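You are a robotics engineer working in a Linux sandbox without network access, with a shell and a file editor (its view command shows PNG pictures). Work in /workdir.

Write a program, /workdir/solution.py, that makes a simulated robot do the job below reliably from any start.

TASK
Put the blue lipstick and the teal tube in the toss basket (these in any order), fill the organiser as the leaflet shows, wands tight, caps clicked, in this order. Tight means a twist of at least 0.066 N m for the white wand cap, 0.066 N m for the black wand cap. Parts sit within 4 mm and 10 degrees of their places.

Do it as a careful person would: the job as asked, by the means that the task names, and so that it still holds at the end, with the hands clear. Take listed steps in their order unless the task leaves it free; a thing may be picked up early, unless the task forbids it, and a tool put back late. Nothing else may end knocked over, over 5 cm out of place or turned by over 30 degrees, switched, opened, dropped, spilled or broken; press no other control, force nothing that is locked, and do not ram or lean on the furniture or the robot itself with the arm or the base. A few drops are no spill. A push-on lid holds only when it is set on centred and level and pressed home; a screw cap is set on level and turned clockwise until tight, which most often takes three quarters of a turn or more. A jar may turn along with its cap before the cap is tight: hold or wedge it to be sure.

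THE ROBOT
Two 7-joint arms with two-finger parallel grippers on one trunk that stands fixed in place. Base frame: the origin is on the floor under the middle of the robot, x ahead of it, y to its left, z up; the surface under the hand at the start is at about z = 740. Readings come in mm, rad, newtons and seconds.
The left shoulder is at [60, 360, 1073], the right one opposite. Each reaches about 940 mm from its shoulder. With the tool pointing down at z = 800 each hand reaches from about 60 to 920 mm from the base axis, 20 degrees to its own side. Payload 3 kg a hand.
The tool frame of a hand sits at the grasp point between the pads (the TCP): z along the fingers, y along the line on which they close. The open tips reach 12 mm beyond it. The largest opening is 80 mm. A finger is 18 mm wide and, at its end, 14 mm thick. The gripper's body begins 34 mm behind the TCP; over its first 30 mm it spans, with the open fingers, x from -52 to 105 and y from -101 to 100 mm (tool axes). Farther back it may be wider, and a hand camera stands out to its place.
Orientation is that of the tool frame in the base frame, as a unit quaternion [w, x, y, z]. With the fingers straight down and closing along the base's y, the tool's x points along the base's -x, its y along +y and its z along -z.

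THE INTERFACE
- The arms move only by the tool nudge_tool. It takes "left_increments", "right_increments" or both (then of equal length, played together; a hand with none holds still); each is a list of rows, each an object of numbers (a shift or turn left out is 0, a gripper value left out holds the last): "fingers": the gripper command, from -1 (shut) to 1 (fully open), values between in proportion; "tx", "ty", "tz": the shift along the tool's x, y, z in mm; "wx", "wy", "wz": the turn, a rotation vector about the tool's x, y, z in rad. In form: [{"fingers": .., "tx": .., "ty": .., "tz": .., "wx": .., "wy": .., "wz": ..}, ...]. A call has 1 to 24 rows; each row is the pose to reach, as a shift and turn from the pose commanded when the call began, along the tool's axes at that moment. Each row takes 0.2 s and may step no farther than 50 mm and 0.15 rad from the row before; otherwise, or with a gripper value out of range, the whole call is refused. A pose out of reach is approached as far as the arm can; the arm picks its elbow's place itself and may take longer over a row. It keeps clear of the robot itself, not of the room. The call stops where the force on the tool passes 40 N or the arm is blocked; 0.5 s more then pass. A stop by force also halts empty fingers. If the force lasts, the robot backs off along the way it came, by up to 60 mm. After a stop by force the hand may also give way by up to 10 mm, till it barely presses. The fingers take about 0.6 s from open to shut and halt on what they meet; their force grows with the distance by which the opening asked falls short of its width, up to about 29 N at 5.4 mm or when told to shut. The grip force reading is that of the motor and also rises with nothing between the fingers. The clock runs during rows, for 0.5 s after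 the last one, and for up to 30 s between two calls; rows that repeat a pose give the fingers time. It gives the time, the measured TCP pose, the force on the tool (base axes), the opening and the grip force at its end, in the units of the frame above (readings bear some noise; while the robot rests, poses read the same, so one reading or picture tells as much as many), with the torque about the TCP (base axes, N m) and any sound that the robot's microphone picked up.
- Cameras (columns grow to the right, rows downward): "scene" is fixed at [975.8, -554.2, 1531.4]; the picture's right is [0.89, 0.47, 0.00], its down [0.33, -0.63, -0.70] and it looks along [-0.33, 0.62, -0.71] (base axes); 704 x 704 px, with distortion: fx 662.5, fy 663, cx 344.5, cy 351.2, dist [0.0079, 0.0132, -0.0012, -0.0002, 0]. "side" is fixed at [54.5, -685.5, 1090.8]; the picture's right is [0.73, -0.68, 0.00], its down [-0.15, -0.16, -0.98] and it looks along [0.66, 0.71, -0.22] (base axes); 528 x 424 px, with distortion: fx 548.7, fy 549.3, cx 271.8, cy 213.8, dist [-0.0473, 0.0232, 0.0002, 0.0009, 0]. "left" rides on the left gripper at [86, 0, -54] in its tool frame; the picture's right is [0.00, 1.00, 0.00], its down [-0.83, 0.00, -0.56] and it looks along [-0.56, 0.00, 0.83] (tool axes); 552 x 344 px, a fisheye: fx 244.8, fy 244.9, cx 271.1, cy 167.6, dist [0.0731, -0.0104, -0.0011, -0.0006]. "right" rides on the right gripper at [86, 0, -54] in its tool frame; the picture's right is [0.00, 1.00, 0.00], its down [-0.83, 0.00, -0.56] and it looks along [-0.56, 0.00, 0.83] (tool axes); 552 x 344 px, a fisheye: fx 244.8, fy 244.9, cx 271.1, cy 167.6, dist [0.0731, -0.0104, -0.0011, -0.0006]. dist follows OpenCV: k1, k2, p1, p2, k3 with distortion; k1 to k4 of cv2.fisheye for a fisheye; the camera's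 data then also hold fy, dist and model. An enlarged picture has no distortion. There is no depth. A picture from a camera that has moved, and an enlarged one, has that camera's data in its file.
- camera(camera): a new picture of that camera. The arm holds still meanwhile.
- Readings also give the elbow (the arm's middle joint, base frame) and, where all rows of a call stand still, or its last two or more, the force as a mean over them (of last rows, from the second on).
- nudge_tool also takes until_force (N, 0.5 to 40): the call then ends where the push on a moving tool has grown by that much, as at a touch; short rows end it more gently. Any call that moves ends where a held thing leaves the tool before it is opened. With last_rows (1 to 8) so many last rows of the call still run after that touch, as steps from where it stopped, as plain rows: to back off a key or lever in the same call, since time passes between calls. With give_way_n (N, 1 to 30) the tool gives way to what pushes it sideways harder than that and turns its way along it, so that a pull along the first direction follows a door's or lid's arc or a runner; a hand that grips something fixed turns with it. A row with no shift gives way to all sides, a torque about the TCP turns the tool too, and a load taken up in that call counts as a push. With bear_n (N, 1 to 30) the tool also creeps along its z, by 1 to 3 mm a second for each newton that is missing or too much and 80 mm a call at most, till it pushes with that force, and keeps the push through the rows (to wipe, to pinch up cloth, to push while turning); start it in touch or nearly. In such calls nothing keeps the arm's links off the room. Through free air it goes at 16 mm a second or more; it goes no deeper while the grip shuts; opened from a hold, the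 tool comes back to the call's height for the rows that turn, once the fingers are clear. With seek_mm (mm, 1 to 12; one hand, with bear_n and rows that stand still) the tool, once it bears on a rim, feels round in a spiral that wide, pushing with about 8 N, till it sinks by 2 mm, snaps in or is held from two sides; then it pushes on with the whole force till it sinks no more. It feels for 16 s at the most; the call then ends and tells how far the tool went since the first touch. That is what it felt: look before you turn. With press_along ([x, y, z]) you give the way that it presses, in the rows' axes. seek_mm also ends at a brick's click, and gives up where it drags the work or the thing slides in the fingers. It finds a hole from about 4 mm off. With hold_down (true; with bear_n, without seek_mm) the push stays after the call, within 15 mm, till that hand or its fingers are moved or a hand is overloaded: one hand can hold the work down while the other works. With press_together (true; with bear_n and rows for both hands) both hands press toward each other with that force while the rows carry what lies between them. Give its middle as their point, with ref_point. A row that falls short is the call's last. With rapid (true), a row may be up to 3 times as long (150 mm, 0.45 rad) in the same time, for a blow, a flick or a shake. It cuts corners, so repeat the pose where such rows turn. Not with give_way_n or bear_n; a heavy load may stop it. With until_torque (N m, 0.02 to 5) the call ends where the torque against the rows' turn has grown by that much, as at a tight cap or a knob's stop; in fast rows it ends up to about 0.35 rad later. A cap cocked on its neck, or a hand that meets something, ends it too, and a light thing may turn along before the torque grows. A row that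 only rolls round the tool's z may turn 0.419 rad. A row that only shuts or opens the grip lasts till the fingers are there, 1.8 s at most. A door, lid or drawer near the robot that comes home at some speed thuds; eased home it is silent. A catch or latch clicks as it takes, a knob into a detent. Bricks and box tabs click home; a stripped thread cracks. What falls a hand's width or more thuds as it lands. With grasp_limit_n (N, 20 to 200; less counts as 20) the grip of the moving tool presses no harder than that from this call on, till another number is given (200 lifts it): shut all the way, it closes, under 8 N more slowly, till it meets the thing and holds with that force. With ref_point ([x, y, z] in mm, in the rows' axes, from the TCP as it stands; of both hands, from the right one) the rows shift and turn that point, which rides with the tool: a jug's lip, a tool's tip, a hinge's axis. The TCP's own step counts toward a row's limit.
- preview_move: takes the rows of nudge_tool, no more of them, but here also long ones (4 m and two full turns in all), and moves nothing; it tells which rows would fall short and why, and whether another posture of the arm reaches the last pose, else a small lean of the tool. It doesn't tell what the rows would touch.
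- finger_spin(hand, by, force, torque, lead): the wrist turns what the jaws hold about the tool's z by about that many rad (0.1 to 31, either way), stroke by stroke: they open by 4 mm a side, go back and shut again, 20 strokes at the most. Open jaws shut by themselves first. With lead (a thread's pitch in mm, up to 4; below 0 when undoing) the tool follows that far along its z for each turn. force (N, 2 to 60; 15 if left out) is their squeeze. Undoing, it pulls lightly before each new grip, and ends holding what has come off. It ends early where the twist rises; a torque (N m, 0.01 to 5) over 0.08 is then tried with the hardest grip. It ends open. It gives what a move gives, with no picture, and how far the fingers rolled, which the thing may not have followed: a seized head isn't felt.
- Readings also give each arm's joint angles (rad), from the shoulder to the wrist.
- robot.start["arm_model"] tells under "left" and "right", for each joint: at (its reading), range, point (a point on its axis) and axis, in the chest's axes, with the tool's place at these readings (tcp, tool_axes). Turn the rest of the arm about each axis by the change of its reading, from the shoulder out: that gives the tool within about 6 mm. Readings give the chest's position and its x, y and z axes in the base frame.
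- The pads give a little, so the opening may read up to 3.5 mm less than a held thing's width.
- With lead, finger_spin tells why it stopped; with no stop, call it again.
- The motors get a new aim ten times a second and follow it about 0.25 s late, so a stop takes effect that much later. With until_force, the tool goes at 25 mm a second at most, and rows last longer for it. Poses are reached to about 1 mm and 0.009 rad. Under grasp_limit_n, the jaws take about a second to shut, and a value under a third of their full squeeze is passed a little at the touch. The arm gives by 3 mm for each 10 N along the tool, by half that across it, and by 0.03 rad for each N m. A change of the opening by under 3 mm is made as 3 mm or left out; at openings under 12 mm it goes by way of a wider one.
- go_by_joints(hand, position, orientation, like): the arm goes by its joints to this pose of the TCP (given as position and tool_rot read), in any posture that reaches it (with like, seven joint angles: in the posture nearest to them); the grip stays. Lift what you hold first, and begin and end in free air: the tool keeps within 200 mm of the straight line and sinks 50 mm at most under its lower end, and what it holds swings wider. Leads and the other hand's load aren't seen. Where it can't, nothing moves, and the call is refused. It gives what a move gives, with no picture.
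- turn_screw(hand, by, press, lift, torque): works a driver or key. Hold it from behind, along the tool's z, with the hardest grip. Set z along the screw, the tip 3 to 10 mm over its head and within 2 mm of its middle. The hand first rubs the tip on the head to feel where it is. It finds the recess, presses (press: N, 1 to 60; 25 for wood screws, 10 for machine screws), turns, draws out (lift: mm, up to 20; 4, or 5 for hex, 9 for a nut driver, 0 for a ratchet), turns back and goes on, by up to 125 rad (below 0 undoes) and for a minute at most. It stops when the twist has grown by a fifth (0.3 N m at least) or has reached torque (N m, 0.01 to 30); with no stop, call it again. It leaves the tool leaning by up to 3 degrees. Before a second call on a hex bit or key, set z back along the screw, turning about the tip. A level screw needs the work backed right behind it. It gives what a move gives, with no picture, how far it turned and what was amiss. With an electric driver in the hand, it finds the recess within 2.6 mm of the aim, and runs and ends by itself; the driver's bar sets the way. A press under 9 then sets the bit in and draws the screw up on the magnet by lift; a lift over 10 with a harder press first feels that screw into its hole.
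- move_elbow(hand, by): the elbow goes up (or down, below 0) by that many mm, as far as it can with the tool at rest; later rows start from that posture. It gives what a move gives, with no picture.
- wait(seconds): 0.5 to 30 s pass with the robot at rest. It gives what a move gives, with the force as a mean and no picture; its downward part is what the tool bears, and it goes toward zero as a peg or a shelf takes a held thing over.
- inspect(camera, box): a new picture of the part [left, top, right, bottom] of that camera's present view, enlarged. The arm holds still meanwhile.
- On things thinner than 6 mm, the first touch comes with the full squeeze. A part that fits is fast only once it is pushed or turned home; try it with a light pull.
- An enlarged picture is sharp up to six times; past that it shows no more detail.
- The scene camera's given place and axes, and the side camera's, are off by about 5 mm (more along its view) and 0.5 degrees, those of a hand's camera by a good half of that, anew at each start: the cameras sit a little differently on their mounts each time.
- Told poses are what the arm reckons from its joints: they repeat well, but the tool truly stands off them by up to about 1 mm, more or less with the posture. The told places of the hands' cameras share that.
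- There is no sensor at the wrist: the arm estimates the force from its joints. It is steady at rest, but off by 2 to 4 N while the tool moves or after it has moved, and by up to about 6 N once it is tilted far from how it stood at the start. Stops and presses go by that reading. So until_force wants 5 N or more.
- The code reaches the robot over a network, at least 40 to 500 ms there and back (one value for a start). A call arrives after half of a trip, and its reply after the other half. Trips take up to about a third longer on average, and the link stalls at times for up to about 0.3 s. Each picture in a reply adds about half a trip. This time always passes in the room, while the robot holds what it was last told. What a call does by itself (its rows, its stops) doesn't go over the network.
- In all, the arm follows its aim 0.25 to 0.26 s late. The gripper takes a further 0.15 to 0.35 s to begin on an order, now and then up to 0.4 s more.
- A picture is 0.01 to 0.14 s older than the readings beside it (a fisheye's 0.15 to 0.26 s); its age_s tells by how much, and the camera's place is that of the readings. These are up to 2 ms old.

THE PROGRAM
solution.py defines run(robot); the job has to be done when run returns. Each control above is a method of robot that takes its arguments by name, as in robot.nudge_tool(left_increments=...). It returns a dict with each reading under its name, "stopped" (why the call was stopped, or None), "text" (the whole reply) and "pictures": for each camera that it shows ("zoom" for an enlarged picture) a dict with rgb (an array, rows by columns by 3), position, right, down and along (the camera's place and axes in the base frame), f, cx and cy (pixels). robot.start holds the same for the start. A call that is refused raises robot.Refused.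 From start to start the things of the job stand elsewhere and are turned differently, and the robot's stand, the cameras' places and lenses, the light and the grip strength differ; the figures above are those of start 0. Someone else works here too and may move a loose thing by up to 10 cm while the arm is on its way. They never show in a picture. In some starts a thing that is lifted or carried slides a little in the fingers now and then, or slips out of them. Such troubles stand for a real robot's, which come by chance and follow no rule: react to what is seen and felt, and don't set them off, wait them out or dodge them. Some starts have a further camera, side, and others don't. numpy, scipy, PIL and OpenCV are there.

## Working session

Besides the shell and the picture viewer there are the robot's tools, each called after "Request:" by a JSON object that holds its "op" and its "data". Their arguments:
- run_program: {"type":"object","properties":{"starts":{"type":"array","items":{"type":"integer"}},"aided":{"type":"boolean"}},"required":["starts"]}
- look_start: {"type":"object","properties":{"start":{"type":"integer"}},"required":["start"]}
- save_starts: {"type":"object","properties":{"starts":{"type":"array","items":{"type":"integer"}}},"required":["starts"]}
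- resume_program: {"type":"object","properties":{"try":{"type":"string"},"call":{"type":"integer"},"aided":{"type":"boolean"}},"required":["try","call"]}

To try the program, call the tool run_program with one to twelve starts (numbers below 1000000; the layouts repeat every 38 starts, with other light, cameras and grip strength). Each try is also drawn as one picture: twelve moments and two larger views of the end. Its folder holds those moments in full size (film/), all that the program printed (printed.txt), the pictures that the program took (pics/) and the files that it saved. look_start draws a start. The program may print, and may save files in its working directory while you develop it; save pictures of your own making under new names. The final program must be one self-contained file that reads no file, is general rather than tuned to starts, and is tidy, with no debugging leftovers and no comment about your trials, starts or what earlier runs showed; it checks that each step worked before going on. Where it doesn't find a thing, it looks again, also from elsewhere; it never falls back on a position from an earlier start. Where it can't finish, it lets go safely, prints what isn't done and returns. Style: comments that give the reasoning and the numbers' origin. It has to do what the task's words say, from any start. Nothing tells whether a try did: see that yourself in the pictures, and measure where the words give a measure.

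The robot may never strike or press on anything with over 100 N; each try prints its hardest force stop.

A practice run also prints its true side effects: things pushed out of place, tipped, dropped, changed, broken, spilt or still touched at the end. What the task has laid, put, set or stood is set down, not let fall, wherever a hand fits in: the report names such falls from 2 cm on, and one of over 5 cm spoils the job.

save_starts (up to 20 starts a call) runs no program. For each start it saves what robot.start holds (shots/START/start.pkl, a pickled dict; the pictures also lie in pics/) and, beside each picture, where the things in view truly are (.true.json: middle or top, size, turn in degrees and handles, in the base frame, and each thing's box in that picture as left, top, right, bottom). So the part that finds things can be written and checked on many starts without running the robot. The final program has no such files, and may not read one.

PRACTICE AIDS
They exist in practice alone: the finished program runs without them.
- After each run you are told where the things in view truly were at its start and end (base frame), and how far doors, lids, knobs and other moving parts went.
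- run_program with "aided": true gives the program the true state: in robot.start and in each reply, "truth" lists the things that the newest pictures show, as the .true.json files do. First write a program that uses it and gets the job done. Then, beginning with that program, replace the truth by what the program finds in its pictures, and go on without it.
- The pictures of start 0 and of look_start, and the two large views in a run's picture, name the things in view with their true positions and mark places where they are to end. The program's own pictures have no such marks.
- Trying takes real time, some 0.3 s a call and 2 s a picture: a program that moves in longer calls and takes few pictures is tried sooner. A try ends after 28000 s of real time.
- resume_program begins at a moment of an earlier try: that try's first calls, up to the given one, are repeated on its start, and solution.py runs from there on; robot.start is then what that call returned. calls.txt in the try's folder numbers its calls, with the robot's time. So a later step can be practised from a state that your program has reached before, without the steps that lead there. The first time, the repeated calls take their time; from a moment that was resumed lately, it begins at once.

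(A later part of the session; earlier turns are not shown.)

```bash
cd /workdir && wc src/*.py && cat src/a_things.py src/b_see.py
```

```text
   290   1883  13897 src/a_things.py
   268   1891  14879 src/b_see.py
   248   1818  12934 src/c_find.py
   141   1125   8267 src/c_gone.py
   220   1451  11763 src/d_arm.py
   419   3267  24998 src/e_plan.py
   557   3346  28987 src/f_job.py
    34    105   2301 src/z_collect.py
   113    562   8880 src/z_dev.py
    12     36    922 src/z_exp.py
    24     82   1293 src/z_reach.py
  2326  15566 129121 total
"""Sort the lip cosmetics: toss two, and fill the organiser as its leaflet shows.

The hand cameras do all the seeing. A survey finds the things by their colours, and the gold
frames of the organiser calibrate the cameras' mounts. Before every grip and every insertion
the edges of a solid model are fitted to a close picture. A planner picks the hand, its yaw and
its tilt by reach and clearance. Things are lowered by touch, and each step is checked.

Lengths are mm and angles degrees unless said otherwise; positions are in the base frame.
"""
import contextlib
import copy
import functools
import itertools
import math
from collections import namedtuple

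import cv2
import numpy as np
from scipy.optimize import least_squares
from scipy.spatial import cKDTree
from scipy.spatial.transform import Rotation

TABLE = 740.0
X, Y, Z = np.eye(3)
HANDS = ('left', 'right')


class Trouble(Exception):
    """A step did not work; the text says what was seen or felt."""


class Blocked(Trouble):
    """An arm did not get to a pose."""


class Short(Blocked):
    """It was the arm's own joints that kept it from the pose."""


class Hidden(Trouble):
    """A picture shows too little of a thing to tell whether it is there."""


def turn(axis, degrees):
    return Rotation.from_rotvec(np.asarray(axis) * math.radians(degrees)).as_matrix()


def unit(v):
    return v / (np.linalg.norm(v, axis=-1, keepdims=True) + 1e-9)


def wrap(angle, period=360):
    return (angle + period / 2) % period - period / 2


def bearing(v):
    return math.degrees(math.atan2(v[1], v[0]))


def table_grid(xs, ys, height=0.0):
    x, y = np.meshgrid(xs, ys, indexing='ij')
    return np.stack([x, y, np.full(x.shape, TABLE + height)], -1)


# ----------------------------------------------------------------------------- the things
# A thing is a stack of parts along its own z. A part runs from height z0 to z1; its section
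# is a rounded rectangle with the half sizes `foot` at z0 and `head` at z1. `rims` names the
# rims that make a sharp edge in a picture: 'f' the foot, 'b' and 'n' the back and the near half
# of the head. All sizes were measured in close pictures.
class Part(namedtuple('Part', 'z0 z1 foot head corner rims colour')):
    def half(self, height):
        share = np.clip((height - self.z0) / (self.z1 - self.z0), 0, 1)
        return np.array(self.foot) * (1 - share) + np.array(self.head) * share


# `marks` are the heights at which its colours tell it from afar, `grips` those at which the TCP
# may take it, `width` what the pads meet there, `period` the turn after which it looks the same.
class Kind(namedtuple('Kind', 'parts marks grips width period')):
    def part_at(self, height):
        return min(self.parts, key=lambda part: max(part.z0 - height, height - part.z1))

    def bands(self, heights):
        """(height, half sizes, colour) at each of the heights."""
        return [(h, self.part_at(h).half(h), self.part_at(h).colour) for h in heights]


BEVEL = 0.3  # upper rims are rounded, which draws their outline in by this much


def rod(z0, z1, radius, rims, colour):
    return Part(z0, z1, (radius, radius), (radius, radius), radius, rims, colour)


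def bar(z0, z1, half, corner, rims, colour):
    return Part(z0, z1, (half, half), (half, half), corner, rims, colour)


def open_lipstick(case, sleeve, top=68):
    """Taken by its sleeve, so that the pads never touch the soft bullet."""
    parts = [rod(0.6, 32, 9.9, 'fb', case), rod(32, 54, 7.6, 'b', sleeve), rod(54, top, 6.1, 'f', 'bullet')]
    return Kind(parts, (8, 24, 44, 57), (53, 58), 15.2, 0)


def lipstick_cap(colour):
    return Kind([rod(0, 44, 9.9, 'fb', colour)], (7, 22, 38), (39, 43, 48), 20, 0)


def open_bottle(colour):
    """The glass is hard to see, so the model is the cream, the shoulder, the neck and its mouth."""
    parts = [bar(6, 58, 8.3, 2.7, 'fb', colour), bar(57.2, 58, 9.7, 2.5, 'bn', colour),
             rod(57, 66, 3.8, 'fbn', 'black'), rod(65.9, 66, 2.8, 'bn', 'black')]
    return Kind(parts, (12, 25, 38, 52), (53, 57, 62), 19, 90)


def sealed_bottle(colour, cap):
    parts = [bar(6, 56.5, 8.2, 2.5, 'f', colour), bar(56.5, 98, 9.5, 3, 'fbn', cap)]
    return Kind(parts, (12, 26, 42, 72, 90), (90, 94), 19, 90)


def wand(colour, tip):
    parts = [rod(0, 12, 1.8, 'f', tip), rod(12, 46, 1.25, '', 'white'),
             bar(46, 50, 9.5, 3, 'f', colour), bar(50, 86, 9.5, 3, 'fbn', colour)]
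    return Kind(parts, (62, 72, 82), (80, 83), 19, 90)


KINDS = {
    'blue lipstick': open_lipstick('blue', 'gold', top=60),
    'teal tube': Kind([rod(0, 18, 9.5, 'f', 'white'), Part(18, 82, (9, 9), (0.7, 13.3), 9, 'fb', 'teal')],
                      (24, 45, 68), (58,), 19, 180),
    'pink lip cream': open_bottle('pink'),
    'purple lip cream': open_bottle('purple'),
    'orange lip cream': sealed_bottle('orange', 'gold'),
    'brown lip cream': sealed_bottle('brown', 'silver'),
    'white wand cap': wand('white', 'pink'),
    'black wand cap': wand('black', 'purple'),
    'gold lipstick': open_lipstick('gold', 'silver'),
    'black lipstick': open_lipstick('black', 'gold'),
    'red lipstick': open_lipstick('red', 'gold'),
    'green lipstick': Kind([rod(0, 76, 9.9, 'fb', 'green')], (8, 20, 52, 68), (70, 74), 20, 0),
    'gold cap': lipstick_cap('gold'),
    'black cap': lipstick_cap('black'),
    'red cap': lipstick_cap('red'),
    'organiser': Kind([Part(0, 30, (90, 50), (90, 50), 2, '', 'marble')], (), (), 0, 360),
    'basket': Kind([Part(0, 54, (56, 33), (66, 42.5), 13, 'fbn', 'grey')], (), (), 0, 180),
    'stand': Kind([Part(0, 58, (39, 18), (39, 18), 1, 'fbn', 'wood')], (), (), 0, 360),
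}

# The leaflet, read from the organiser's front (the side marked KEEP, its -y): the cell of each
# thing in the organiser's frame, and what goes on what.
CELLS = {'pink lip cream': (-60, 26), 'orange lip cream': (-20, 26),
         'purple lip cream': (20, 26), 'brown lip cream': (60, 26),
         'gold lipstick': (-60, -20), 'black lipstick': (-20, -20),
         'red lipstick': (20, -20), 'green lipstick': (60, -20)}
WANDS = {'white wand cap': 'pink lip cream', 'black wand cap': 'purple lip cream'}
CAPS = {'gold cap': 'gold lipstick', 'black cap': 'black lipstick', 'red cap': 'red lipstick'}
TOSS = ('teal tube', 'blue lipstick')  # the tube first: should it fall over, it needs the whole floor
LOOSE = (*TOSS, *CELLS, *CAPS)
ORDER = (*TOSS, *list(CELLS)[:4], *WANDS, *list(CELLS)[4:], *CAPS)
BASES = {**dict.fromkeys(TOSS, 'basket'), **dict.fromkeys(CELLS, 'organiser'), **WANDS, **CAPS}
CELL_FLOOR = 10.0    # above the organiser's underside
GIRTH = 9.7          # the height of a lying thing's axis: all are 19 to 20 across
FRAME_HALF = 13.6    # from a cell's middle to the middle of the 2 mm gold line round it
WAND_HOLES = {'white wand cap': (-22.5, 0, 12), 'black wand cap': (22.5, 0, 12)}  # tips in the stand


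def section(half, corner, count):
    """Evenly spaced points round a rounded rectangle."""
    corner = min(corner, *half)
    angles = (np.arange(65) + 0.5) * math.pi / 32
    ring = np.stack([np.cos(angles), np.sin(angles)], 1)
    ring = np.sign(ring) * (np.array(half) - corner) + corner * ring
    run = np.r_[0, np.cumsum(np.linalg.norm(np.diff(ring, axis=0), axis=1))]
    at = np.arange(count) * run[-1] / count
    return np.stack([np.interp(at, run, ring[:, 0]), np.interp(at, run, ring[:, 1])], 1)


class Body:
    """A thing at a place: `foot` is the middle of its underside, `axes` holds its x, y, z."""

    def __init__(self, name, foot, axes=np.eye(3)):
        self.name, self.kind = name, KINDS[name]
        self.foot, self.axes = np.array(foot, float), np.array(axes, float)
        self.height = self.kind.parts[-1].z1
        self.lean = math.degrees(math.acos(np.clip(self.axes[2, 2], -1, 1)))
        self.lying = self.lean > 12
        self.yaw = bearing(self.axes[:, 2 if self.lying else 0])  # of a lying thing: from its foot to its head
        self.middle = self.point(self.height / 2 * Z)

    def point(self, local):
        return self.foot + np.asarray(local, float) @ self.axes.T

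    def local(self, points):
        return (np.asarray(points, float) - self.foot) @ self.axes

    def moved(self, shift=np.zeros(3), rotation=np.eye(3), pivot=None):
        pivot = self.foot if pivot is None else pivot
        return Body(self.name, pivot + rotation @ (self.foot - pivot) + shift, rotation @ self.axes)

    def distance(self, points):
        """From its surface, below zero inside."""
        p = self.local(points)
        nearest = np.inf
        for part in self.kind.parts:
            half = part.half(p[..., 2:])
            corner = np.minimum(part.corner, half.min(-1))
            q = np.abs(p[..., :2]) - half + corner[..., None]
            side = np.linalg.norm(np.maximum(q, 0), axis=-1) + np.minimum(q.max(-1), 0) - corner
            end = np.maximum(part.z0 - p[..., 2], p[..., 2] - part.z1)
            outside = np.hypot(np.maximum(side, 0), np.maximum(end, 0))
            nearest = np.minimum(nearest, outside + np.minimum(np.maximum(side, end), 0))
        return nearest

    def hides(self, points, eye):
        """Which of the points it hides from the eye: each ray is walked where it passes near."""
        size = math.hypot(self.height / 2, max(math.hypot(*p.head) for p in self.kind.parts))
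        rays = unit(eye - points)
        along = ((self.middle - points) * rays).sum(1)
        near = np.linalg.norm(points + along[:, None] * rays - self.middle, axis=1) < size
        steps = np.maximum(along[near, None] + np.linspace(-size, size, 60), 1.0)
        hidden = np.zeros(len(points), bool)
        hidden[near] = (self.distance(points[near, None] + steps[..., None] * rays[near, None]) < -0.45).any(1)
        return hidden

    def edges(self, eye):
        """Points on its rims and on its outline as seen from the eye, and their tangents."""
        points, tangents = [], []
        if self.name == 'organiser':
            for cell, side, along in itertools.product(CELLS.values(), (X, Y, -X, -Y), range(-9, 10, 3)):
                tangents.append(np.cross(Z, side))
                points.append(np.r_[cell, self.height] + FRAME_HALF * side + along * tangents[-1])
            return self.point(points), np.array(tangents) @ self.axes.T
        view = self.local(eye)[:2]
        for part in self.kind.parts:
            ends = []
            for z, half, bevel, back, near in ((part.z0, part.foot, 0, 'f', 'f'), (part.z1, part.head, BEVEL, 'b', 'n')):
                ring = np.c_[section(half, part.corner, 192), np.full(192, z)]
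                sight = ring[:, :2] - view
                aside = np.arctan2(sight[:, 0] * view[1] - sight[:, 1] * view[0], -sight @ view)
                ends.append(ring[[aside.argmin(), aside.argmax()]])
                along = unit(np.roll(ring, -1, 0) - np.roll(ring, 1, 0))
                outward = np.cross(along, Z)
                sharp = np.where((outward[:, :2] * sight).sum(1) < 0, near in part.rims, back in part.rims)
                sharp &= np.arange(192) % (4 if max(half) > 5 else 8) == 0
                points += list((ring - bevel * (Z + outward))[sharp])
                tangents += list(along[sharp])
            for low, high in zip(*ends):
                for share in np.linspace(0, 1, int((part.z1 - part.z0) / 2.5) + 3)[1:-1]:
                    points.append(low + share * (high - low))
                    tangents.append(unit(high - low))
        points, tangents = self.point(points), np.array(tangents) @ self.axes.T
        seen = ~self.hides(points, eye)
        return points[seen], tangents[seen]

    def skin(self):
        """Points on its surface, some 5 mm apart, for clearance checks. Bottles get their glass,
        the organiser its top, and the basket the inside of its rim."""
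        points = [(x, y, 30) for x in range(-80, 81, 10) for y in range(-40, 41, 10)] * (self.name == 'organiser')
        points += [(x, y, 54) for x, y in section((60, 36.5), 9, 80)] * (self.name == 'basket')
        for part in self.kind.parts:
            for z in np.linspace(part.z0, part.z1, int((part.z1 - part.z0) / 8) + 2):
                half = part.half(z)
                half = np.maximum(half, 9.5) if 'cream' in self.name and half[0] > 5 else half
                ring = section(half, part.corner, max(12, int(half.sum() * 0.8)))
                points += [(*p, z) for p in ring]
        return self.point(points)


def resting(name, place, yaw, lying=False):
    """Standing or lying on a floor, with its foot over that place on it. The tube lies on its
    cap's shoulder and its flat tail, which has it droop by 7.8 degrees."""
    if not lying:
        return Body(name, place, turn(Z, yaw))
    droop = 7.8 * (name == 'teal tube')
    return Body(name, np.add(place, (GIRTH + 18 * math.sin(math.radians(droop))) * Z), turn(Z, yaw) @ turn(Y, 90 + droop))


@functools.lru_cache(64)
def hand_boxes(gap):
    """The hand as boxes (low corner, high corner) in tool axes: the sizes given for it, made
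    finer from pictures of one hand taken by the other. The first six are the fingers."""
    finger = [((-9, 0, -5), (9, 14, 12)), ((-10, 0, -14), (10, 20, -5)), ((-11, 0, -34), (11, 27, -14))]
    boxes = [np.array(box) + Y * gap / 2 for box in finger]
    boxes += [np.sort(box * (1, -1, 1), axis=0) for box in boxes]
    boxes += [((-21, -101, -50), (21, 101, -34)), ((-26, -101, -75), (26, 101, -50)),
              ((-33, -101, -105), (33, 101, -75)),                                   # body
              ((-52, -25, -80), (-20, 25, -41)),                                     # box on its back
              ((76, -17, -85), (106, 17, -47)), ((20, -13, -102), (90, 13, -66)),    # camera, stalk
              ((-62, -62, -280), (62, 62, -100))]                                    # wrist
    return np.array(boxes, float)


# ----------------------------------------------------------------------------- pictures
# Colours as (lightness, red - green, blue - green), in natural logs of the ratio to the white
# table, which cancels the light and the camera's cast. The values are medians of the things.
COLOURS = {'red': (-1.0, 0.72, 0.06), 'pink': (-0.5, 0.46, 0.18), 'purple': (-0.7, 0.23, 0.33),
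           'blue': (-1.0, -0.13, 0.48), 'teal': (-0.6, -0.47, 0.08), 'green': (-1.2, -0.21, -0.19),
           'gold': (-0.3, 0.10, -0.46), 'wood': (-0.62, 0.18, -0.31), 'orange': (-0.65, 0.45, -0.23),
           'brown': (-0.8, 0.21, -0.08), 'marble': (-0.15, 0.19, -0.03), 'bullet': (-0.9, 0.68, 0.06),
           'black': (-1.45, 0, 0), 'grey': (-0.8, 0, 0.02), 'silver': (-0.3, 0.03, -0.03),
           'white': (-0.3, 0.02, -0.03), 'table': (0, 0, 0)}
PALE = ('white', 'silver')  # these can't be told from the table


def derived(method):
    """For the images that a view derives from its picture: each is worked out once."""
    @functools.wraps(method)
    def image(view, *key):
        if (method, key) not in view.images:
            view.images[method, key] = method(view, *key)
        return view.images[method, key]
    return image


class View:
    """A picture of a hand camera. `tool` is the hand's (position, axes, gap) at that moment,
    `white` the table's colour in this camera, `mount` the correction of the camera's place."""

    def __init__(self, picture, tool, white, mount):
        self.picture, self.tool, self.white = picture, tool, white
        self.remount(mount)
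        self.usable = self._usable()
        self.images = {}

    def remount(self, mount):
        """`mount`: a shift (mm) and a turn (mrad) of the camera, in its own axes."""
        told = np.array([self.picture[key] for key in ('right', 'down', 'along')])
        self.eye = self.picture['position'] + mount[:3] @ told
        self.axes = Rotation.from_rotvec(mount[3:] / 1000).as_matrix() @ told

    def project(self, points):
        p, c = self.picture, (np.asarray(points, float) - self.eye) @ self.axes.T
        if p.get('model') == 'fisheye':
            radius = np.hypot(c[..., 0], c[..., 1]) + 1e-9
            angle = np.minimum(np.arctan2(radius, c[..., 2]), 1.5)
            scale = angle * np.polyval([*p['dist'][::-1], 1], angle * angle) / radius
        else:
            scale = 1 / np.maximum(c[..., 2], 1e-3)
        return c[..., :2] * scale[..., None] * (p['f'], p.get('fy', p['f'])) + (p['cx'], p['cy'])

    def _usable(self):
        """1 where the picture shows the room: not the hand itself, nor the lens's dark rim."""
        rows, columns = self.picture['rgb'].shape[:2]
        mask = np.ones((rows, columns), np.uint8)
        position, axes, gap = self.tool
        lattice = np.array(list(itertools.product((0, 0.5, 1), repeat=3)))
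        for low, high in hand_boxes(gap)[:7]:
            pixels = self.project(position + (low - 0.7 + lattice * (high - low + 1.4)) @ axes.T)
            cv2.fillConvexPoly(mask, cv2.convexHull(np.clip(pixels, -9999, 9999).astype(np.int32)), 0)
        if self.picture.get('model') == 'fisheye':
            v, u = np.ogrid[:rows, :columns]
            mask[np.hypot(u - self.picture['cx'], v - self.picture['cy']) > 1.08 * self.picture['f']] = 0
        return mask.astype(np.float32)

    def without(self, hulls):
        """A copy in which all that lies within the outline of each set of points is unusable."""
        view = copy.copy(self)
        view.usable = self.usable.copy()
        for points in hulls:
            pixels = self.project(points[(points - self.eye) @ self.axes[2] > 10])
            if len(pixels):
                cv2.fillConvexPoly(view.usable, cv2.convexHull(np.clip(pixels, -9999, 9999).astype(np.int32)), 0)
        view.usable = cv2.erode(view.usable, np.ones((3, 3)))
        return view

    @staticmethod
    def read(image, pixels):
        """The image at these pixels, zero outside it."""
        flat = np.asarray(pixels, np.float32).reshape(-1, 2)
        padded = np.resize(flat, (-(-len(flat) // 512), 512, 2))  # remap wants a small rectangle
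        values = cv2.remap(image, padded, None, cv2.INTER_LINEAR).reshape(-1, *image.shape[2:])
        return values[:len(flat)].reshape(pixels.shape[:-1] + image.shape[2:])

    def sample(self, image, points):
        return self.read(image, self.project(points))

    def shows(self, points):
        return self.sample(self.usable, points) > 0.99

    def blurred(self, width):
        return cv2.GaussianBlur((self.picture['rgb'] / self.white).astype(np.float32), (0, 0), width)

    @derived
    def smooth(self):
        return self.blurred(0.8)

    @derived
    def tones(self):
        """Lightness, red and blue, as in COLOURS. Exposure and shadows change, so lightness is
        counted from the table in this picture."""
        logs = np.log(self.blurred(0.7) * 150 + 10)
        light, red, blue = logs.mean(2), logs[..., 0] - logs[..., 1], logs[..., 2] - logs[..., 1]
        neutral = (np.hypot(red, blue) < 0.1) & (self.usable > 0)
        return light - (np.percentile(light[neutral], 65) if neutral.mean() > 0.15 else math.log(140)), red, blue

    @derived
    def _colour(self, name):
        """Shade, gloss and blur change lightness and saturation much more than hue, so the tolerance
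        is narrow only across the hue. In bytes, as a survey has some 200 such images."""
        (light, red, blue), (own_light, own_red, own_blue) = self.tones(), COLOURS[name]
        strength, light = math.hypot(own_red, own_blue), light - own_light
        if strength > 0.1:
            along = np.maximum((red * own_red + blue * own_blue) / strength, 0.01)
            across = (red * own_blue - blue * own_red) / strength
            spread = 0.02 + along * (0.3 if name == 'bullet' else 0.09)
            miss = (np.log(along / strength) / 0.42) ** 2 + (across / spread) ** 2 + (light / 0.35) ** 2
        else:
            light = {'black': np.maximum(light, 0), 'table': np.minimum(light, 0)}.get(name, light)
            spread = 0.05 if name in ('table', 'grey') else 0.1
            miss = ((red - own_red) ** 2 + (blue - own_blue) ** 2) / spread ** 2 + (light / 0.33) ** 2
        return np.rint(255 * np.exp(-miss / 2)).astype(np.uint8)

    def colour(self, name):
        """How well each pixel matches a colour, 0 to 1."""
        return self._colour(name) * np.float32(1 / 255)

    @derived
    def gold(self):
        """Yellowness, in which the organiser's frames stand out from both marble and holes."""
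        return np.maximum(-self.tones()[2], 0)

    @derived
    def reddish(self):
        return np.clip(self.tones()[1] / 0.12, 0, 1)

    @derived
    def bare(self):
        """1 where nothing but the table shows."""
        return cv2.erode((self.colour('table') > 0.25).astype(np.float32), np.ones((3, 3)))

    def profiles(self, points, tangents, reach, gold):
        """Edge strength (0 to 1) along the normal of each model edge, out to `reach` mm.
        Returns it with the pixels, the normals and the scale in pixels a mm."""
        pixels = self.project(points)
        along = unit(self.project(points + 0.1 * tangents) - pixels)
        normals = along[:, ::-1] * (1, -1)
        scale = self.picture['f'] / np.median(np.linalg.norm(points - self.eye, axis=1))
        half, span = int(reach * scale) + 2, max(2, round(2 * scale)) if gold else 1
        line = pixels[:, None] + np.arange(-half - span, half + span + 1)[:, None] * normals[:, None]
        image = self.gold() if gold else self.smooth()
        values = sum(self.read(image, line + aside * along[:, None]) for aside in (-1.5, 0, 1.5)) / 3
        before, after = values[:, :-2 * span], values[:, 2 * span:]
        if gold:  # the middle of a line 2 mm wide
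            values = cv2.GaussianBlur(values, (0, 1), 0.6 * scale)
            strength = np.maximum(values[:, span:-span] - (before + after) / 2, 0) / 0.08
        else:  # a step, with a change of colour counting double since shadows have none
            grey = (after - before).mean(2)
            tint = ((after - before - grey[..., None]) ** 2).sum(2)
            strength = np.sqrt(grey ** 2 + 2 * tint) / (cv2.blur((before + after).mean(2) / 2, (9, 1)) + 0.3) / 0.06
        return strength / (1 + strength) * (self.read(self.usable, line[:, span:-span]) > 0.99), pixels, normals, scale


# ----------------------------------------------------------------------------- fitting edges
Fit = namedtuple('Fit', 'body quality matches')
# How a fit may move a body. It searches the plane of the first two columns of `frame` and turns
# about the third; `slack` is the expected error of its 3 shifts (mm) and 3 turns (degrees).
Freedom = namedtuple('Freedom', 'frame pivot slack')


def visible_edges(view, body, others):
    points, tangents = body.edges(view.eye)
    keep = view.shows(points)
    for other in others:
        if other.name != body.name and np.linalg.norm(other.foot - body.foot) < 200:
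            keep &= ~other.hides(points, view.eye)
    return points[keep], tangents[keep]


def edge_rates(view, points, pixels, normals, freedom):
    """How many pixels each edge moves along its normal for a mm, or a degree, of each freedom."""
    moves = [np.broadcast_to(axis, points.shape) for axis in freedom.frame.T]
    moves += [np.cross(axis, points - freedom.pivot) * math.pi / 180 for axis in freedom.frame.T]
    return np.stack([((view.project(points + 0.1 * m) - pixels) * normals).sum(1) * 10 for m in moves], 1)


def search_edges(views, body, others, freedom, reach):
    """The shift within `reach` that lays the most model edges on edges of the pictures."""
    steps = np.linspace(-reach, reach, 2 * int(min(reach / 0.4, 20)) + 1)
    shifts = np.array(list(itertools.product(steps, steps)))
    total, count = np.zeros(len(shifts)), 0
    for view in views:
        points, tangents = visible_edges(view, body, others)
        if len(points) < 8:
            continue
        strength, pixels, normals, scale = view.profiles(points, tangents, 1.5 * reach + 1, body.name == 'organiser')
        strength = cv2.dilate(strength, np.ones((1, 2 * int(scale * (steps[1] - steps[0]) * 0.6) + 1)))
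        strength -= strength.mean(1, keepdims=True)  # an edge in a busy place proves little
        offsets = edge_rates(view, points, pixels, normals, freedom)[:, :2] @ shifts.T
        index = np.clip(np.rint(offsets).astype(int) + strength.shape[1] // 2, 0, strength.shape[1] - 1)
        total += np.take_along_axis(strength, index, 1).sum(0)
        count += len(points)
    return total.max() / (count + 10), body.moved(freedom.frame[:, :2] @ shifts[total.argmax()])


def refine_edges(views, body, others, freedom, windows=(1.2, 0.8, 0.5, 0.4)):
    """Robust least squares on the nearest edges, in ever narrower windows (mm)."""
    done, fit = np.zeros(6), Fit(body, 0.0, [])
    for window in windows:
        rates, misses, weights, matches = [], [], [], []
        for view in views:
            points, tangents = visible_edges(view, body, others)
            if len(points) < 8:
                continue
            strength, pixels, normals, scale = view.profiles(points, tangents, 2 * window, body.name == 'organiser')
            offsets = np.arange(1, strength.shape[1] - 1) - strength.shape[1] // 2
            before, at, after = strength[:, :-2], strength[:, 1:-1], strength[:, 2:]
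            peaks = at * (at >= before) * (at > after) * np.exp(-(offsets / max(window * scale, 1.2)) ** 2 / 2)
            pick = np.arange(len(peaks)), peaks.argmax(1)
            bend = np.minimum(before[pick] - 2 * at[pick] + after[pick], -1e-6)
            found = offsets[pick[1]] + np.clip((before[pick] - after[pick]) / bend / 2, -0.5, 0.5)
            rates.append(edge_rates(view, points, pixels, normals, freedom) / scale)
            misses.append(found / scale)
            weights.append(np.clip(peaks[pick] * 2.5 - 0.5, 0, 1))
            matches.append((view, body.local(points), pixels + found[:, None] * normals, normals / scale, weights[-1]))
        if not rates:
            break
        rates, misses, weights = map(np.concatenate, (rates, misses, weights))
        prior, step = np.diag(1 / np.square(freedom.slack)), np.zeros(6)
        for _ in range(4):
            w = weights / (1 + ((misses - rates @ step) / (window / 2)) ** 2) / 0.4 ** 2
            step = np.linalg.solve(rates.T @ (w[:, None] * rates) + prior, rates.T @ (w * misses) - prior @ done)
        done += step
        rotation = Rotation.from_rotvec(freedom.frame @ np.radians(step[3:])).as_matrix()
        body = body.moved(freedom.frame @ step[:3], rotation, freedom.pivot)
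        fit = Fit(body, weights.sum() / (len(weights) + 10), matches)
    return fit


def fit_edges(views, body, others, freedom, reach, turns=(0,)):
    """Search, then refine. `quality` is the share of the model's edges that were found."""
    starts = [body.moved(rotation=turn(freedom.frame[:, 2], t), pivot=freedom.pivot) for t in turns]
    found = sorted((search_edges(views, start, others, freedom, reach) for start in starts), key=lambda f: -f[0])
    return max((refine_edges(views, start, others, freedom) for _, start in found[:2]), key=lambda f: f.quality)


def fit_held(view, load, others, pivot):
    """The grip tells a held thing's place better than a picture does along the camera's sight.
    What it can't tell is how far the thing has slid along itself since, nor its lean of a degree
    or so towards one finger, so these are searched for; what is known already gets a head start."""
    freedom = Freedom(load.axes[:, [0, 2, 1]], pivot, (0.15, 0.5, 0.3, 0.3, 0.3, 0.3))

    def best(known, guesses):
        fits = [refine_edges([view], body, others, freedom, (0.8, 0.5)) for body in (known, *guesses)]
        return max(fits, key=lambda fit: fit.quality + 0.07 * (fit is fits[0]))

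    slid = best(load, [load.moved(-slide * load.axes[:, 2]) for slide in range(-8, 17) if abs(slide) > 1]).body
    return best(slid, [slid.moved(rotation=turn(slid.axes[:, 0], lean), pivot=pivot) for lean in (-1, 1)])


def fit_resting(views, body, others, reach, spin=4, head_start=0):
    """For a thing that stands or lies at a known height, and may have turned by `spin`. Gloss
    makes false edges, so the place where it is known to be can be given a head start."""
    spin = min(spin, 16 if body.lying else body.kind.period / 2)
    turns = np.linspace(-spin, spin, 2 * math.ceil(spin / (4 if spin < 20 else 9)) + 1)
    freedom = Freedom(np.eye(3), body.middle, (20, 20, 0.001, 0.001, 0.001, 20 if spin else 0.001))
    found = fit_edges(views, body, others, freedom, reach, turns)
    stayed = refine_edges(views, body, others, freedom) if head_start else found
    return stayed if stayed.quality + head_start > found.quality else found
```

```bash
cd /workdir && cat src/c_find.py src/c_gone.py
```

```text
# ----------------------------------------------------------------------------- finding by colour
AREA = (330, 1030, -520, 700)  # the table as far as the hands reach: x from, to, y from, to
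# The leaflet is an A3 sheet leaning back at 60 degrees. Its reddish drawings of the organiser
# cover these rectangles: across from, to (rightward from its middle), up from, to.
DRAWINGS = ((-192, -110, 36, 68), (-90, 43, 30, 84), (58, 196, 34, 108), (-194, -105, 178, 212),
            (-88, -6, 176, 208), (14, 96, 176, 208), (114, 196, 176, 208))
LEAFLET_UP = np.array([0.5, 0, 0.866])


def likeness(views, name, feet):
    """For each of the feet, how much the pictures look as if that thing stood there, 0 to 1: its
    colour bands must be where they belong, and stop at its outline."""
    kind = KINDS[name]
    bands = kind.bands(kind.marks)
    first, last = bands[0], bands[-1]
    total, weight = np.zeros(len(feet)), np.zeros(len(feet))
    for view in views:
        sight = view.eye - (feet + 30 * Z)
        facing = unit(sight * (1, 1, 0))
        aside = np.cross(Z, facing)
        match, shown = 0, np.ones(len(feet), bool)
        for height, half, colour in bands:
            pixels = view.project(feet + height * Z + half[0] * facing)
            match += np.log(0.04 + view.read(view.colour(colour), pixels))
            shown &= view.read(view.usable, pixels) > 0.99
        match = np.exp(match / len(bands)) - 0.04
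        beyond = [(first[2], (first[0] + 10) * Z + side * 15 * aside) for side in (-1, 1)]
        beyond += [(first[2], -8 * Z + 13 * facing), (last[2], (kind.parts[-1].z1 + 8) * Z - 13 * facing)]
        for colour, offset in beyond:
            if colour not in PALE:
                match *= 1 - 0.6 * view.sample(view.colour(colour), feet + offset)
        # A view counts for more when it is near and shows the thing from the side.
        worth = shown * (unit(sight) * facing).sum(1) * (300 / np.linalg.norm(sight, axis=1)) ** 2
        total += worth * match
        weight += worth
    return total / (weight + 0.2)


def blend(views, image_of, points, doubt=0.03):
    """The mean over the views that show each point, the near ones counting for more."""
    total = weight = 0
    for view in views:
        pixels = view.project(points)
        worth = view.read(view.usable, pixels) * (300 / np.linalg.norm(points - view.eye, axis=-1)) ** 3
        total, weight = total + worth * view.read(image_of(view), pixels), weight + worth
    return total / (weight + doubt)


def nearest(views, point, count=4):
    """The views that show the point from closest."""
    return sorted(views, key=lambda view: (not view.shows(point), np.linalg.norm(view.eye - point)))[:count]


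def top_pattern(name, u, v):
    """Where a big thing's top has its colour, and the regions where it must not."""
    half = KINDS[name].parts[0].head
    out = np.maximum(abs(u) - half[0], abs(v) - half[1])
    around = (out > 5) & (out < 14)
    if name == 'organiser':
        cell = np.min([np.maximum(abs(u - x), abs(v - y)) for x, y in CELLS.values()], 0)
        return (out < -1) & (cell > 15), [cell < 11, around]
    return (out < -1) & (out > -12), [around]


def find_big(views, name, count):
    """The `count` best places for the organiser, the basket or the stand, as (score, body),
    by matching its top in the plane at its height."""
    grid = table_grid(np.arange(AREA[0] - 100, AREA[1] + 100, 3.0), np.arange(AREA[2] - 100, AREA[3] + 100, 3.0),
                      KINDS[name].parts[0].z1)
    image = blend(views, lambda view: view.colour(KINDS[name].parts[0].colour), grid).astype(np.float32)
    offsets = table_grid(*[np.arange(-120, 121, 3.0)] * 2) * (1, 1, 0)
    yaws, scores = np.arange(0, 180, 5), []
    for yaw in yaws:
        inside, outsides = top_pattern(name, *(offsets @ turn(Z, yaw)).transpose(2, 0, 1)[:2])
        pattern = inside / inside.sum() - sum(o / o.sum() for o in outsides) / len(outsides)
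        scores.append(cv2.filter2D(image, -1, pattern.astype(np.float32), borderType=cv2.BORDER_CONSTANT))
    best, found = np.max(scores, 0), []
    for _ in range(count):
        at = np.unravel_index(best.argmax(), best.shape)
        yaw = yaws[np.argmax([score[at] for score in scores])]
        found.append((best[at], Body(name, (*grid[at][:2], TABLE), turn(Z, yaw))))
        best[np.linalg.norm(grid - grid[at], axis=-1) < 50] = -1
    return found


def fit_big(views, name, known, contents):
    """The organiser or the basket: the best by its edges of the likely places and the known one.
    The organiser's ends look alike, so it is taken to have turned by less than a quarter."""
    guesses = [body for _, body in find_big(views, name, 3)]
    if known:
        guesses = [known] + [resting(name, body.foot, known.yaw + wrap(body.yaw - known.yaw, 180)) for body in guesses]
    fits = [fit_resting(nearest(views, body.foot), body, contents, 9) for body in guesses]
    return max(fits, key=lambda fit: fit.quality)


def facing_front(views, organiser):
    """The cells look the same from both sides; the gold word KEEP marks the front."""
    flipped = organiser.moved(rotation=turn(Z, 180), pivot=organiser.point((0, 3, 0)))
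    word = np.array([(x, y, 30) for x in range(-18, 19) for y in range(-46, -37)], float)
    return max((organiser, flipped), key=lambda body: blend(views, View.gold, body.point(word)).mean())


def find_leaflet(views):
    """The leaflet as (middle of its foot, axes), by sweeping its plane through the pictures."""
    across, up = np.arange(-AREA[3], -AREA[2], 6.0), np.arange(8, 225, 8.0)
    u, v = np.meshgrid(np.arange(-222, 223, 6.0), up, indexing='ij')
    pattern = sum((u > a) & (u < b) & (v > c) & (v < d) for a, b, c, d in DRAWINGS).astype(np.float32)

    def match(x, yaw):
        axes = turn(Z, yaw)
        points = (x, 0, TABLE) - across[:, None, None] * axes[:, 1] + up[:, None] * (axes @ LEAFLET_UP)
        image = blend(views, View.reddish, points).astype(np.float32)
        scores = cv2.matchTemplate(image, pattern, cv2.TM_CCOEFF_NORMED)[:, 0]
        return scores.max(), x, yaw, (x, 0, TABLE) - (across[scores.argmax()] + 222) * axes[:, 1]

    _, x, _, _ = max(match(x, 0) for x in range(700, 1080, 10))
    _, _, yaw, foot = max(match(x + dx, yaw) for dx in range(-15, 16, 3) for yaw in range(-4, 5))
    return foot, turn(Z, yaw)


def leaflet_points(foot, axes):
    """Its face and the sides of its easel, set proud by the sweep's error of 4 mm and 2 degrees."""
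    face = [u * Y + v * LEAFLET_UP for u in range(-216, 217, 12) for v in range(0, 301, 12)]
    sides = [(0.5 * v, u, h) for u in (-216, 216) for v in range(0, 301, 30) for h in np.arange(0, 0.866 * v, 20)]
    points = np.array(face + sides)
    return foot + (points - (4 + 0.03 * abs(points[:, 1:2])) * X) @ axes.T


def under_leaflet(leaflet, points, margin):
    local = (points - leaflet[0]) @ leaflet[1]
    return (local[..., 0] > -margin) & (abs(local[..., 1]) < 216 + margin)


def covered(views, grid, leaflet):
    """Where on the grid something hides the table: beyond its front edge, and not the leaflet."""
    bare = blend(views, View.bare, grid + 8 * Z) > 0.55
    return ~bare & (np.cumsum(bare, 0) > 3) & ~under_leaflet(leaflet, grid, 5), bare


def find_clutter(views, known, leaflet):
    """What else stands about, as points on its hull, and the spots where the table is clear.
    Where the table is hidden something stands, no higher than where the pictures see past it."""
    grid = table_grid(np.arange(AREA[0], AREA[1] + 30, 10.0), np.arange(AREA[2], AREA[3] + 100, 10.0))
    taken, bare = covered(views, grid, leaflet)
    taken &= ~under_leaflet(leaflet, grid, 25)
    for body in known:
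        taken &= body.distance(grid + 15 * Z) > 25
    taken = cv2.morphologyEx(taken.astype(np.uint8), cv2.MORPH_OPEN, np.ones((2, 2))) > 0
    levels = np.arange(15, 280, 15.0)
    solid = np.zeros(taken.shape + levels.shape, bool)
    solid[taken] = np.cumsum(blend(views, View.bare, grid[taken][:, None] + levels[:, None] * Z) > 0.4, 1) == 0
    core = np.all([np.roll(solid, s, axis) for axis, s in ((0, 1), (0, -1), (1, 1), (1, -1), (2, -1))], 0)
    clear = cv2.erode((bare & ~under_leaflet(leaflet, grid, 0)).astype(np.uint8), np.ones((9, 9)), borderValue=0) > 0
    return (grid[:, :, None] + levels[:, None] * Z)[solid & ~core], grid[clear]


def open_places(views, known, leaflet):
    """Where on the table a small thing could be: not bare, and not taken by a known thing."""
    feet = table_grid(np.arange(*AREA[:2], 3.0), np.arange(*AREA[2:], 3.0))
    feet = feet[covered(views, feet, leaflet)[0]]
    for body in known:
        feet = feet[body.distance(feet + 12 * Z) > 8]
    return feet


def find_standing(views, names, feet):
    """Gives each name its best place, as {name: (score, body)}. The surest goes first, and no
    two share a place."""
    scores, found = {name: likeness(views, name, feet) for name in names}, {}
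    while scores and len(feet):
        name = max(scores, key=lambda n: scores[n].max())
        score = scores.pop(name)
        apart = np.linalg.norm(feet - feet[score.argmax()], axis=1)
        peak = np.maximum(score - 0.7 * score.max(), 0) * (apart < 12) + 1e-9 * (apart == 0)
        found[name] = score.max(), Body(name, peak @ feet / peak.sum())
        for other in scores.values():
            other *= apart > 18
    return found


def area_in_basket(view, name, basket):
    """How many square mm of the basket's floor show the thing's colour."""
    floor = basket.point([(x, y, 12) for x in range(-56, 57, 2) for y in range(-33, 34, 2)])
    return 4 * (view.sample(view.colour(telling_part(name).colour) * view.usable, floor) > 0.3).sum()


def fit_stand(views, stand, others, reach):
    """Fits the stand by its own edges; the quality also counts the two wands in their holes."""
    wands = [wand_in(stand, name) for name in WANDS]
    fit = fit_resting(views, stand, others + wands, reach)
    caps = [fit_resting(views, wand_in(fit.body, name), [fit.body] + wands, 3) for name in WANDS]
    return fit._replace(quality=math.prod(f.quality for f in caps + [fit]) ** (1 / 3))


def find_stand(views, near, known):
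    """The fit of the wand stand. A black cap over wood marks one end, and the wood tells
    which way it runs from there. Other things have these colours too, so places close to the
    point `near` are tried first, and the edges decide."""
    def wood(points):
        return blend(views, lambda view: view.colour('wood'), points)

    feet = table_grid(np.arange(*AREA[:2], 3.0), np.arange(*AREA[2:], 3.0)).reshape(-1, 3)
    score = likeness(views, 'black wand cap', feet + 12 * Z) * wood(feet + 25 * Z)
    score /= 1 + (np.linalg.norm(feet - near, axis=1) / 300) ** 2
    inside = [(x, y, z) for x in (-33, -11, 11, 33) for y in (-12, 12) for z in (15, 45)]
    found = [fit_stand(nearest(views, known.foot), known, [], 4)] if known else []
    for _ in range(3):
        end = feet[score.argmax()]
        score *= np.linalg.norm(feet - end, axis=1) > 50
        stands = [Body('stand', end + (x, y, 0) - turn(Z, yaw) @ (22.5 * X), turn(Z, yaw))
                  for yaw in range(0, 360, 6) for x in (-6, 0, 6) for y in (-6, 0, 6)]
        stand = stands[wood(np.array([s.point(inside) for s in stands])).mean(1).argmax()]
        found.append(fit_stand(nearest(views, end), stand, [], 9))
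    return max(found, key=lambda f: f.quality)


def wand_in(stand, name):
    return Body(name, stand.point(WAND_HOLES[name]), stand.axes)


def calibrate(views, organiser):
    """The mount of one camera from its pictures of the organiser, taken at different yaws: only
    the true mount lets all of them agree on where the organiser is. Returns (mount, organiser)."""
    matches = []
    for view in views:
        loose = Freedom(np.eye(3), organiser.point((0, 0, 30)), (20, 20, 10, 1, 1, 10))
        starts = [fit_edges([view], organiser.moved(lift * Z), [], loose, 16, (-4, 0, 4)) for lift in (-6, 0, 6)]
        fit = refine_edges([view], max(starts, key=lambda f: f.quality).body, [], loose)
        if fit.quality < 0.3:
            raise Trouble('the organiser is not clear in a calibration picture')
        matches += fit.matches

    def placed(x):
        return organiser.moved((x[6], x[7], 0), turn(Z, x[8]))

    def misses(x):
        result = [x[:3] / 6, x[3:6] / 10]  # the mounts are off by some mm and some mrad
        for view, points, pixels, normals, weights in matches:
            view.remount(x[:6])
            result.append(((view.project(placed(x).point(points)) - pixels) * normals).sum(1) * weights / 0.3)
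        return np.concatenate(result)

    solution = least_squares(misses, np.zeros(9), loss='soft_l1')
    if np.percentile(abs(solution.fun[6:]), 80) > 1.5:
        raise Trouble('the calibration pictures disagree about the organiser')
    return solution.x[:6], placed(solution.x)


# ----------------------------------------------------------------------------- finding what has fallen
FLOORS = TABLE, TABLE + CELL_FLOOR, TABLE + 30  # the table, a cell, the organiser's top


def telling_part(name):
    """The longest part that has a colour; of the white wand that is its tip."""
    return max((part for part in KINDS[name].parts if part.colour not in PALE), key=lambda part: part.z1 - part.z0)


def masked(views, bodies, sheet):
    """The views without the leaflet and the known things, save those that a thing can lie in or on."""
    hulls = [body.skin for body in bodies if body.name not in ('organiser', 'basket')] + [sheet]
    return [view.without(hulls) for view in views]


def colour_spots(views, earlier, name, near):
    """Points in space at which the views agree on the thing's colour, and the earlier ones did
    not, the best first. `near` is where it was lost."""
    grid = np.stack([table_grid(np.arange(*AREA[:2], 4.0), np.arange(*AREA[2:], 4.0), h) for h in range(10, 71, 10)])

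    def image(view):
        return cv2.dilate(view.colour(telling_part(name).colour), np.ones((3, 3)))

    score = blend(views, image, grid, doubt=1) - 0.8 * blend(earlier, image, grid, doubt=1)
    score /= 1 + (np.linalg.norm((grid - near)[..., :2], axis=-1) / 300) ** 2
    while score.max() > 0.05:
        spot = grid[np.unravel_index(score.argmax(), score.shape)]
        yield spot
        score[np.linalg.norm((grid - spot)[..., :2], axis=-1) < 40] = 0


def agreement(views, name, feet, axes, margin):
    """For many poses at once: does the thing's colour show `margin` inside its outline and not
    that far outside, and is there a step between the two? What is hidden counts neither way."""
    kind = KINDS[name]
    low, high = kind.parts[0].z0, kind.parts[-1].z1
    bands = kind.bands(np.linspace(low + 3, high - 3, 8))
    total = 0
    for view in views:
        sight = unit(view.eye - feet - high / 2 * axes)
        slant = (sight * axes).sum(1, keepdims=True)
        facing, along = unit(sight - slant * axes), unit(axes - slant * sight)
        aside = np.cross(axes, facing)
        marks = [(feet + h * axes + side * half.mean() * aside, side * aside, half.mean(), colour)
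                 for h, half, colour in bands for side in (-1, 1)]
        for (h, half, colour), side in zip(kind.bands((low, high)), (-1, 1)):
            marks += [(feet + h * axes - side * np.sign(slant) * half.min() * facing, side * along, 9, colour)] * 2
        for points, outward, radius, colour in marks:
            inner, outer = view.project(points - min(margin, radius) * outward), view.project(points + margin * outward)
            a, b = view.read(view.smooth(), inner), view.read(view.smooth(), outer)
            step = np.linalg.norm(a - b, axis=1) / ((a + b).mean(1) / 2 + 0.3)
            match = view.read(view.colour(colour), inner)
            if colour not in PALE:
                match = 2 * match - view.read(view.colour(colour), outer)
            total += view.read(view.usable, inner) * view.read(view.usable, outer) * (
                (0.3 if colour in PALE else 0.5) * match + step / (step + 0.2) - 0.45)
    return total / (len(views) * len(marks))


def posed(name, foot, axis, roll=0):
    lean = math.degrees(math.acos(np.clip(axis[2], -1, 1)))
    return Body(name, foot, turn(Z, bearing(axis)) @ turn(Y, lean) @ turn(Z, roll))


def search_pose(views, name, spot):
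    """Poses for a thing that has its colour at the spot, the best first. Poses are drawn at random,
    most of them level or upright; then ever closer round the best, in several separate groups."""
    part, random, length = telling_part(name), np.random.default_rng(0), KINDS[name].parts[-1].z1
    cube = spot + np.array(list(itertools.product(range(-16, 17, 2), repeat=3)))
    weight = blend(views, lambda view: view.colour(part.colour), cube, doubt=3) ** 3 + 1e-9
    groups, count = 8, 1500
    axes = random.normal(size=(groups, count, 3))
    axes[:4, :, 2], axes[4] = 0, 9 * Z
    axes = unit(axes)
    feet = random.choice(cube, (groups, count), p=weight / weight.sum()) - random.uniform(part.z0, part.z1, (groups, count, 1)) * axes
    for margin in (4, 3, 2.5, 2, 1.5, 1.5):
        score = agreement(views, name, feet.reshape(-1, 3), axes.reshape(-1, 3), margin).reshape(groups, -1)
        score -= np.minimum(feet, feet + length * axes)[..., 2] < TABLE - 3
        best = np.arange(groups)[:, None], np.argsort(-score)[:, :20]
        found = [(feet[best][i, 0], axes[best][i, 0]) for i in np.argsort(-score.max(1))]
        feet, heads = (np.repeat(ends[best], 20, 1) for ends in (feet, feet + length * axes))
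        feet, heads = (ends + random.normal(0, margin / 2, ends.shape) for ends in (feet, heads))
        axes = unit(heads - feet)
        feet = (feet + heads - length * axes) / 2
    return found


def settled(body):
    """The thing as it would be if it stood, or lay, squarely on the nearest floor."""
    if body.lean < 25:
        floor = min(FLOORS, key=lambda z: abs(z - body.foot[2]))
        return resting(body.name, (*body.middle[:2], floor), bearing(body.axes[:, 0]))
    floor = min(FLOORS[::2], key=lambda z: abs(z + GIRTH - body.middle[2]))
    level = resting(body.name, (0, 0, floor), bearing(body.axes[:, 2]), lying=True)
    return level.moved((body.middle - level.middle) * (1, 1, 0))


def flipped(body):
    return body.moved(rotation=turn(body.axes[:, 1], 180), pivot=body.middle)


def headward(views, body):
    """Above zero if a cap or the sealed lipstick, whose outlines are the same either way round,
    has its ends the right way. A cap's bore is darker than its colour by 1.1 or more, its top by
    0.55 at most. The lipstick's seam and print make the half at its foot the rougher one."""
    total, ring = 0.0, np.c_[section((1, 1), 1, 32), np.zeros(32)]
    for view in views:
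        sight = unit(body.local(view.eye) - body.height / 2 * Z)
        if body.name in CAPS:
            end = body.point(np.multiply.outer((2, 4, 6), ring) + body.height * (sight[2] > 0) * Z)
            light = view.sample(view.tones()[0], end)[view.shows(end)] - COLOURS[body.kind.parts[0].colour][0]
            if len(light) > 30 and abs(sight[2]) > 0.2:
                total += sight[2] * np.clip(np.median(light) + 0.85, -0.5, 0.5)
        else:
            side = body.point(9.9 * ring[ring @ unit(sight * (1, 1, 0)) > 0.5, None] + np.outer(np.arange(12, 64.1, 0.5), Z))
            light, shown = view.sample(view.tones()[0], side), view.shows(side)
            rough = np.minimum(abs(light[:, :-4] + light[:, 4:] - 2 * light[:, 2:-2]), 0.3) * (shown & shown[:, ::-1])[:, 2:-2]
            total += 10 * (rough - rough[:, ::-1])[:, :rough.shape[1] // 2 - 8].mean()
    return total


def fit_anyhow(views, name, spot, guesses, others, sheet):
    """The best fit of a thing that has its colour at the spot, however it stands, lies or leans.
    Resting squarely is likelier than leaning, so those poses and the guesses get a head start."""
    clear = masked(views, others, sheet)
    others = [body for body in others if body.name != 'basket']  # it is hollow
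    period, leaning = KINDS[name].period, []
    for foot, axis in search_pose(clear, name, spot)[:4]:
        bodies = [posed(name, foot, axis, roll) for roll in range(0, period or 1, 30)]
        free = [Freedom(body.axes, body.middle, (5, 5, 5, 8, 8, 15 if period else 0.001)) for body in bodies]
        leaning.append(max((refine_edges(views, body, others, freedom, (2, 1.4, 1, 0.7, 0.5))
                            for body, freedom in zip(bodies, free)), key=lambda fit: fit.quality))
    square = [fit_resting(views, body, others, 3, 180 * (body.lean < 1) + 4) for body in guesses + [settled(fit.body) for fit in leaning]]
    fits = square + leaning
    scores = agreement(clear, name, np.array([fit.body.foot for fit in fits]), np.array([fit.body.axes[:, 2] for fit in fits]), 1.5)
    best = fits[np.argmax([fit.quality + score / 2 + 0.1 * (i < len(square)) for i, (fit, score) in enumerate(zip(fits, scores))])]
    if len(best.body.kind.parts) == 1 and headward(clear, best.body) < -0.3 * best.body.axes[2, 2]:  # upright is likelier
        return best._replace(body=flipped(best.body))
    return best
```

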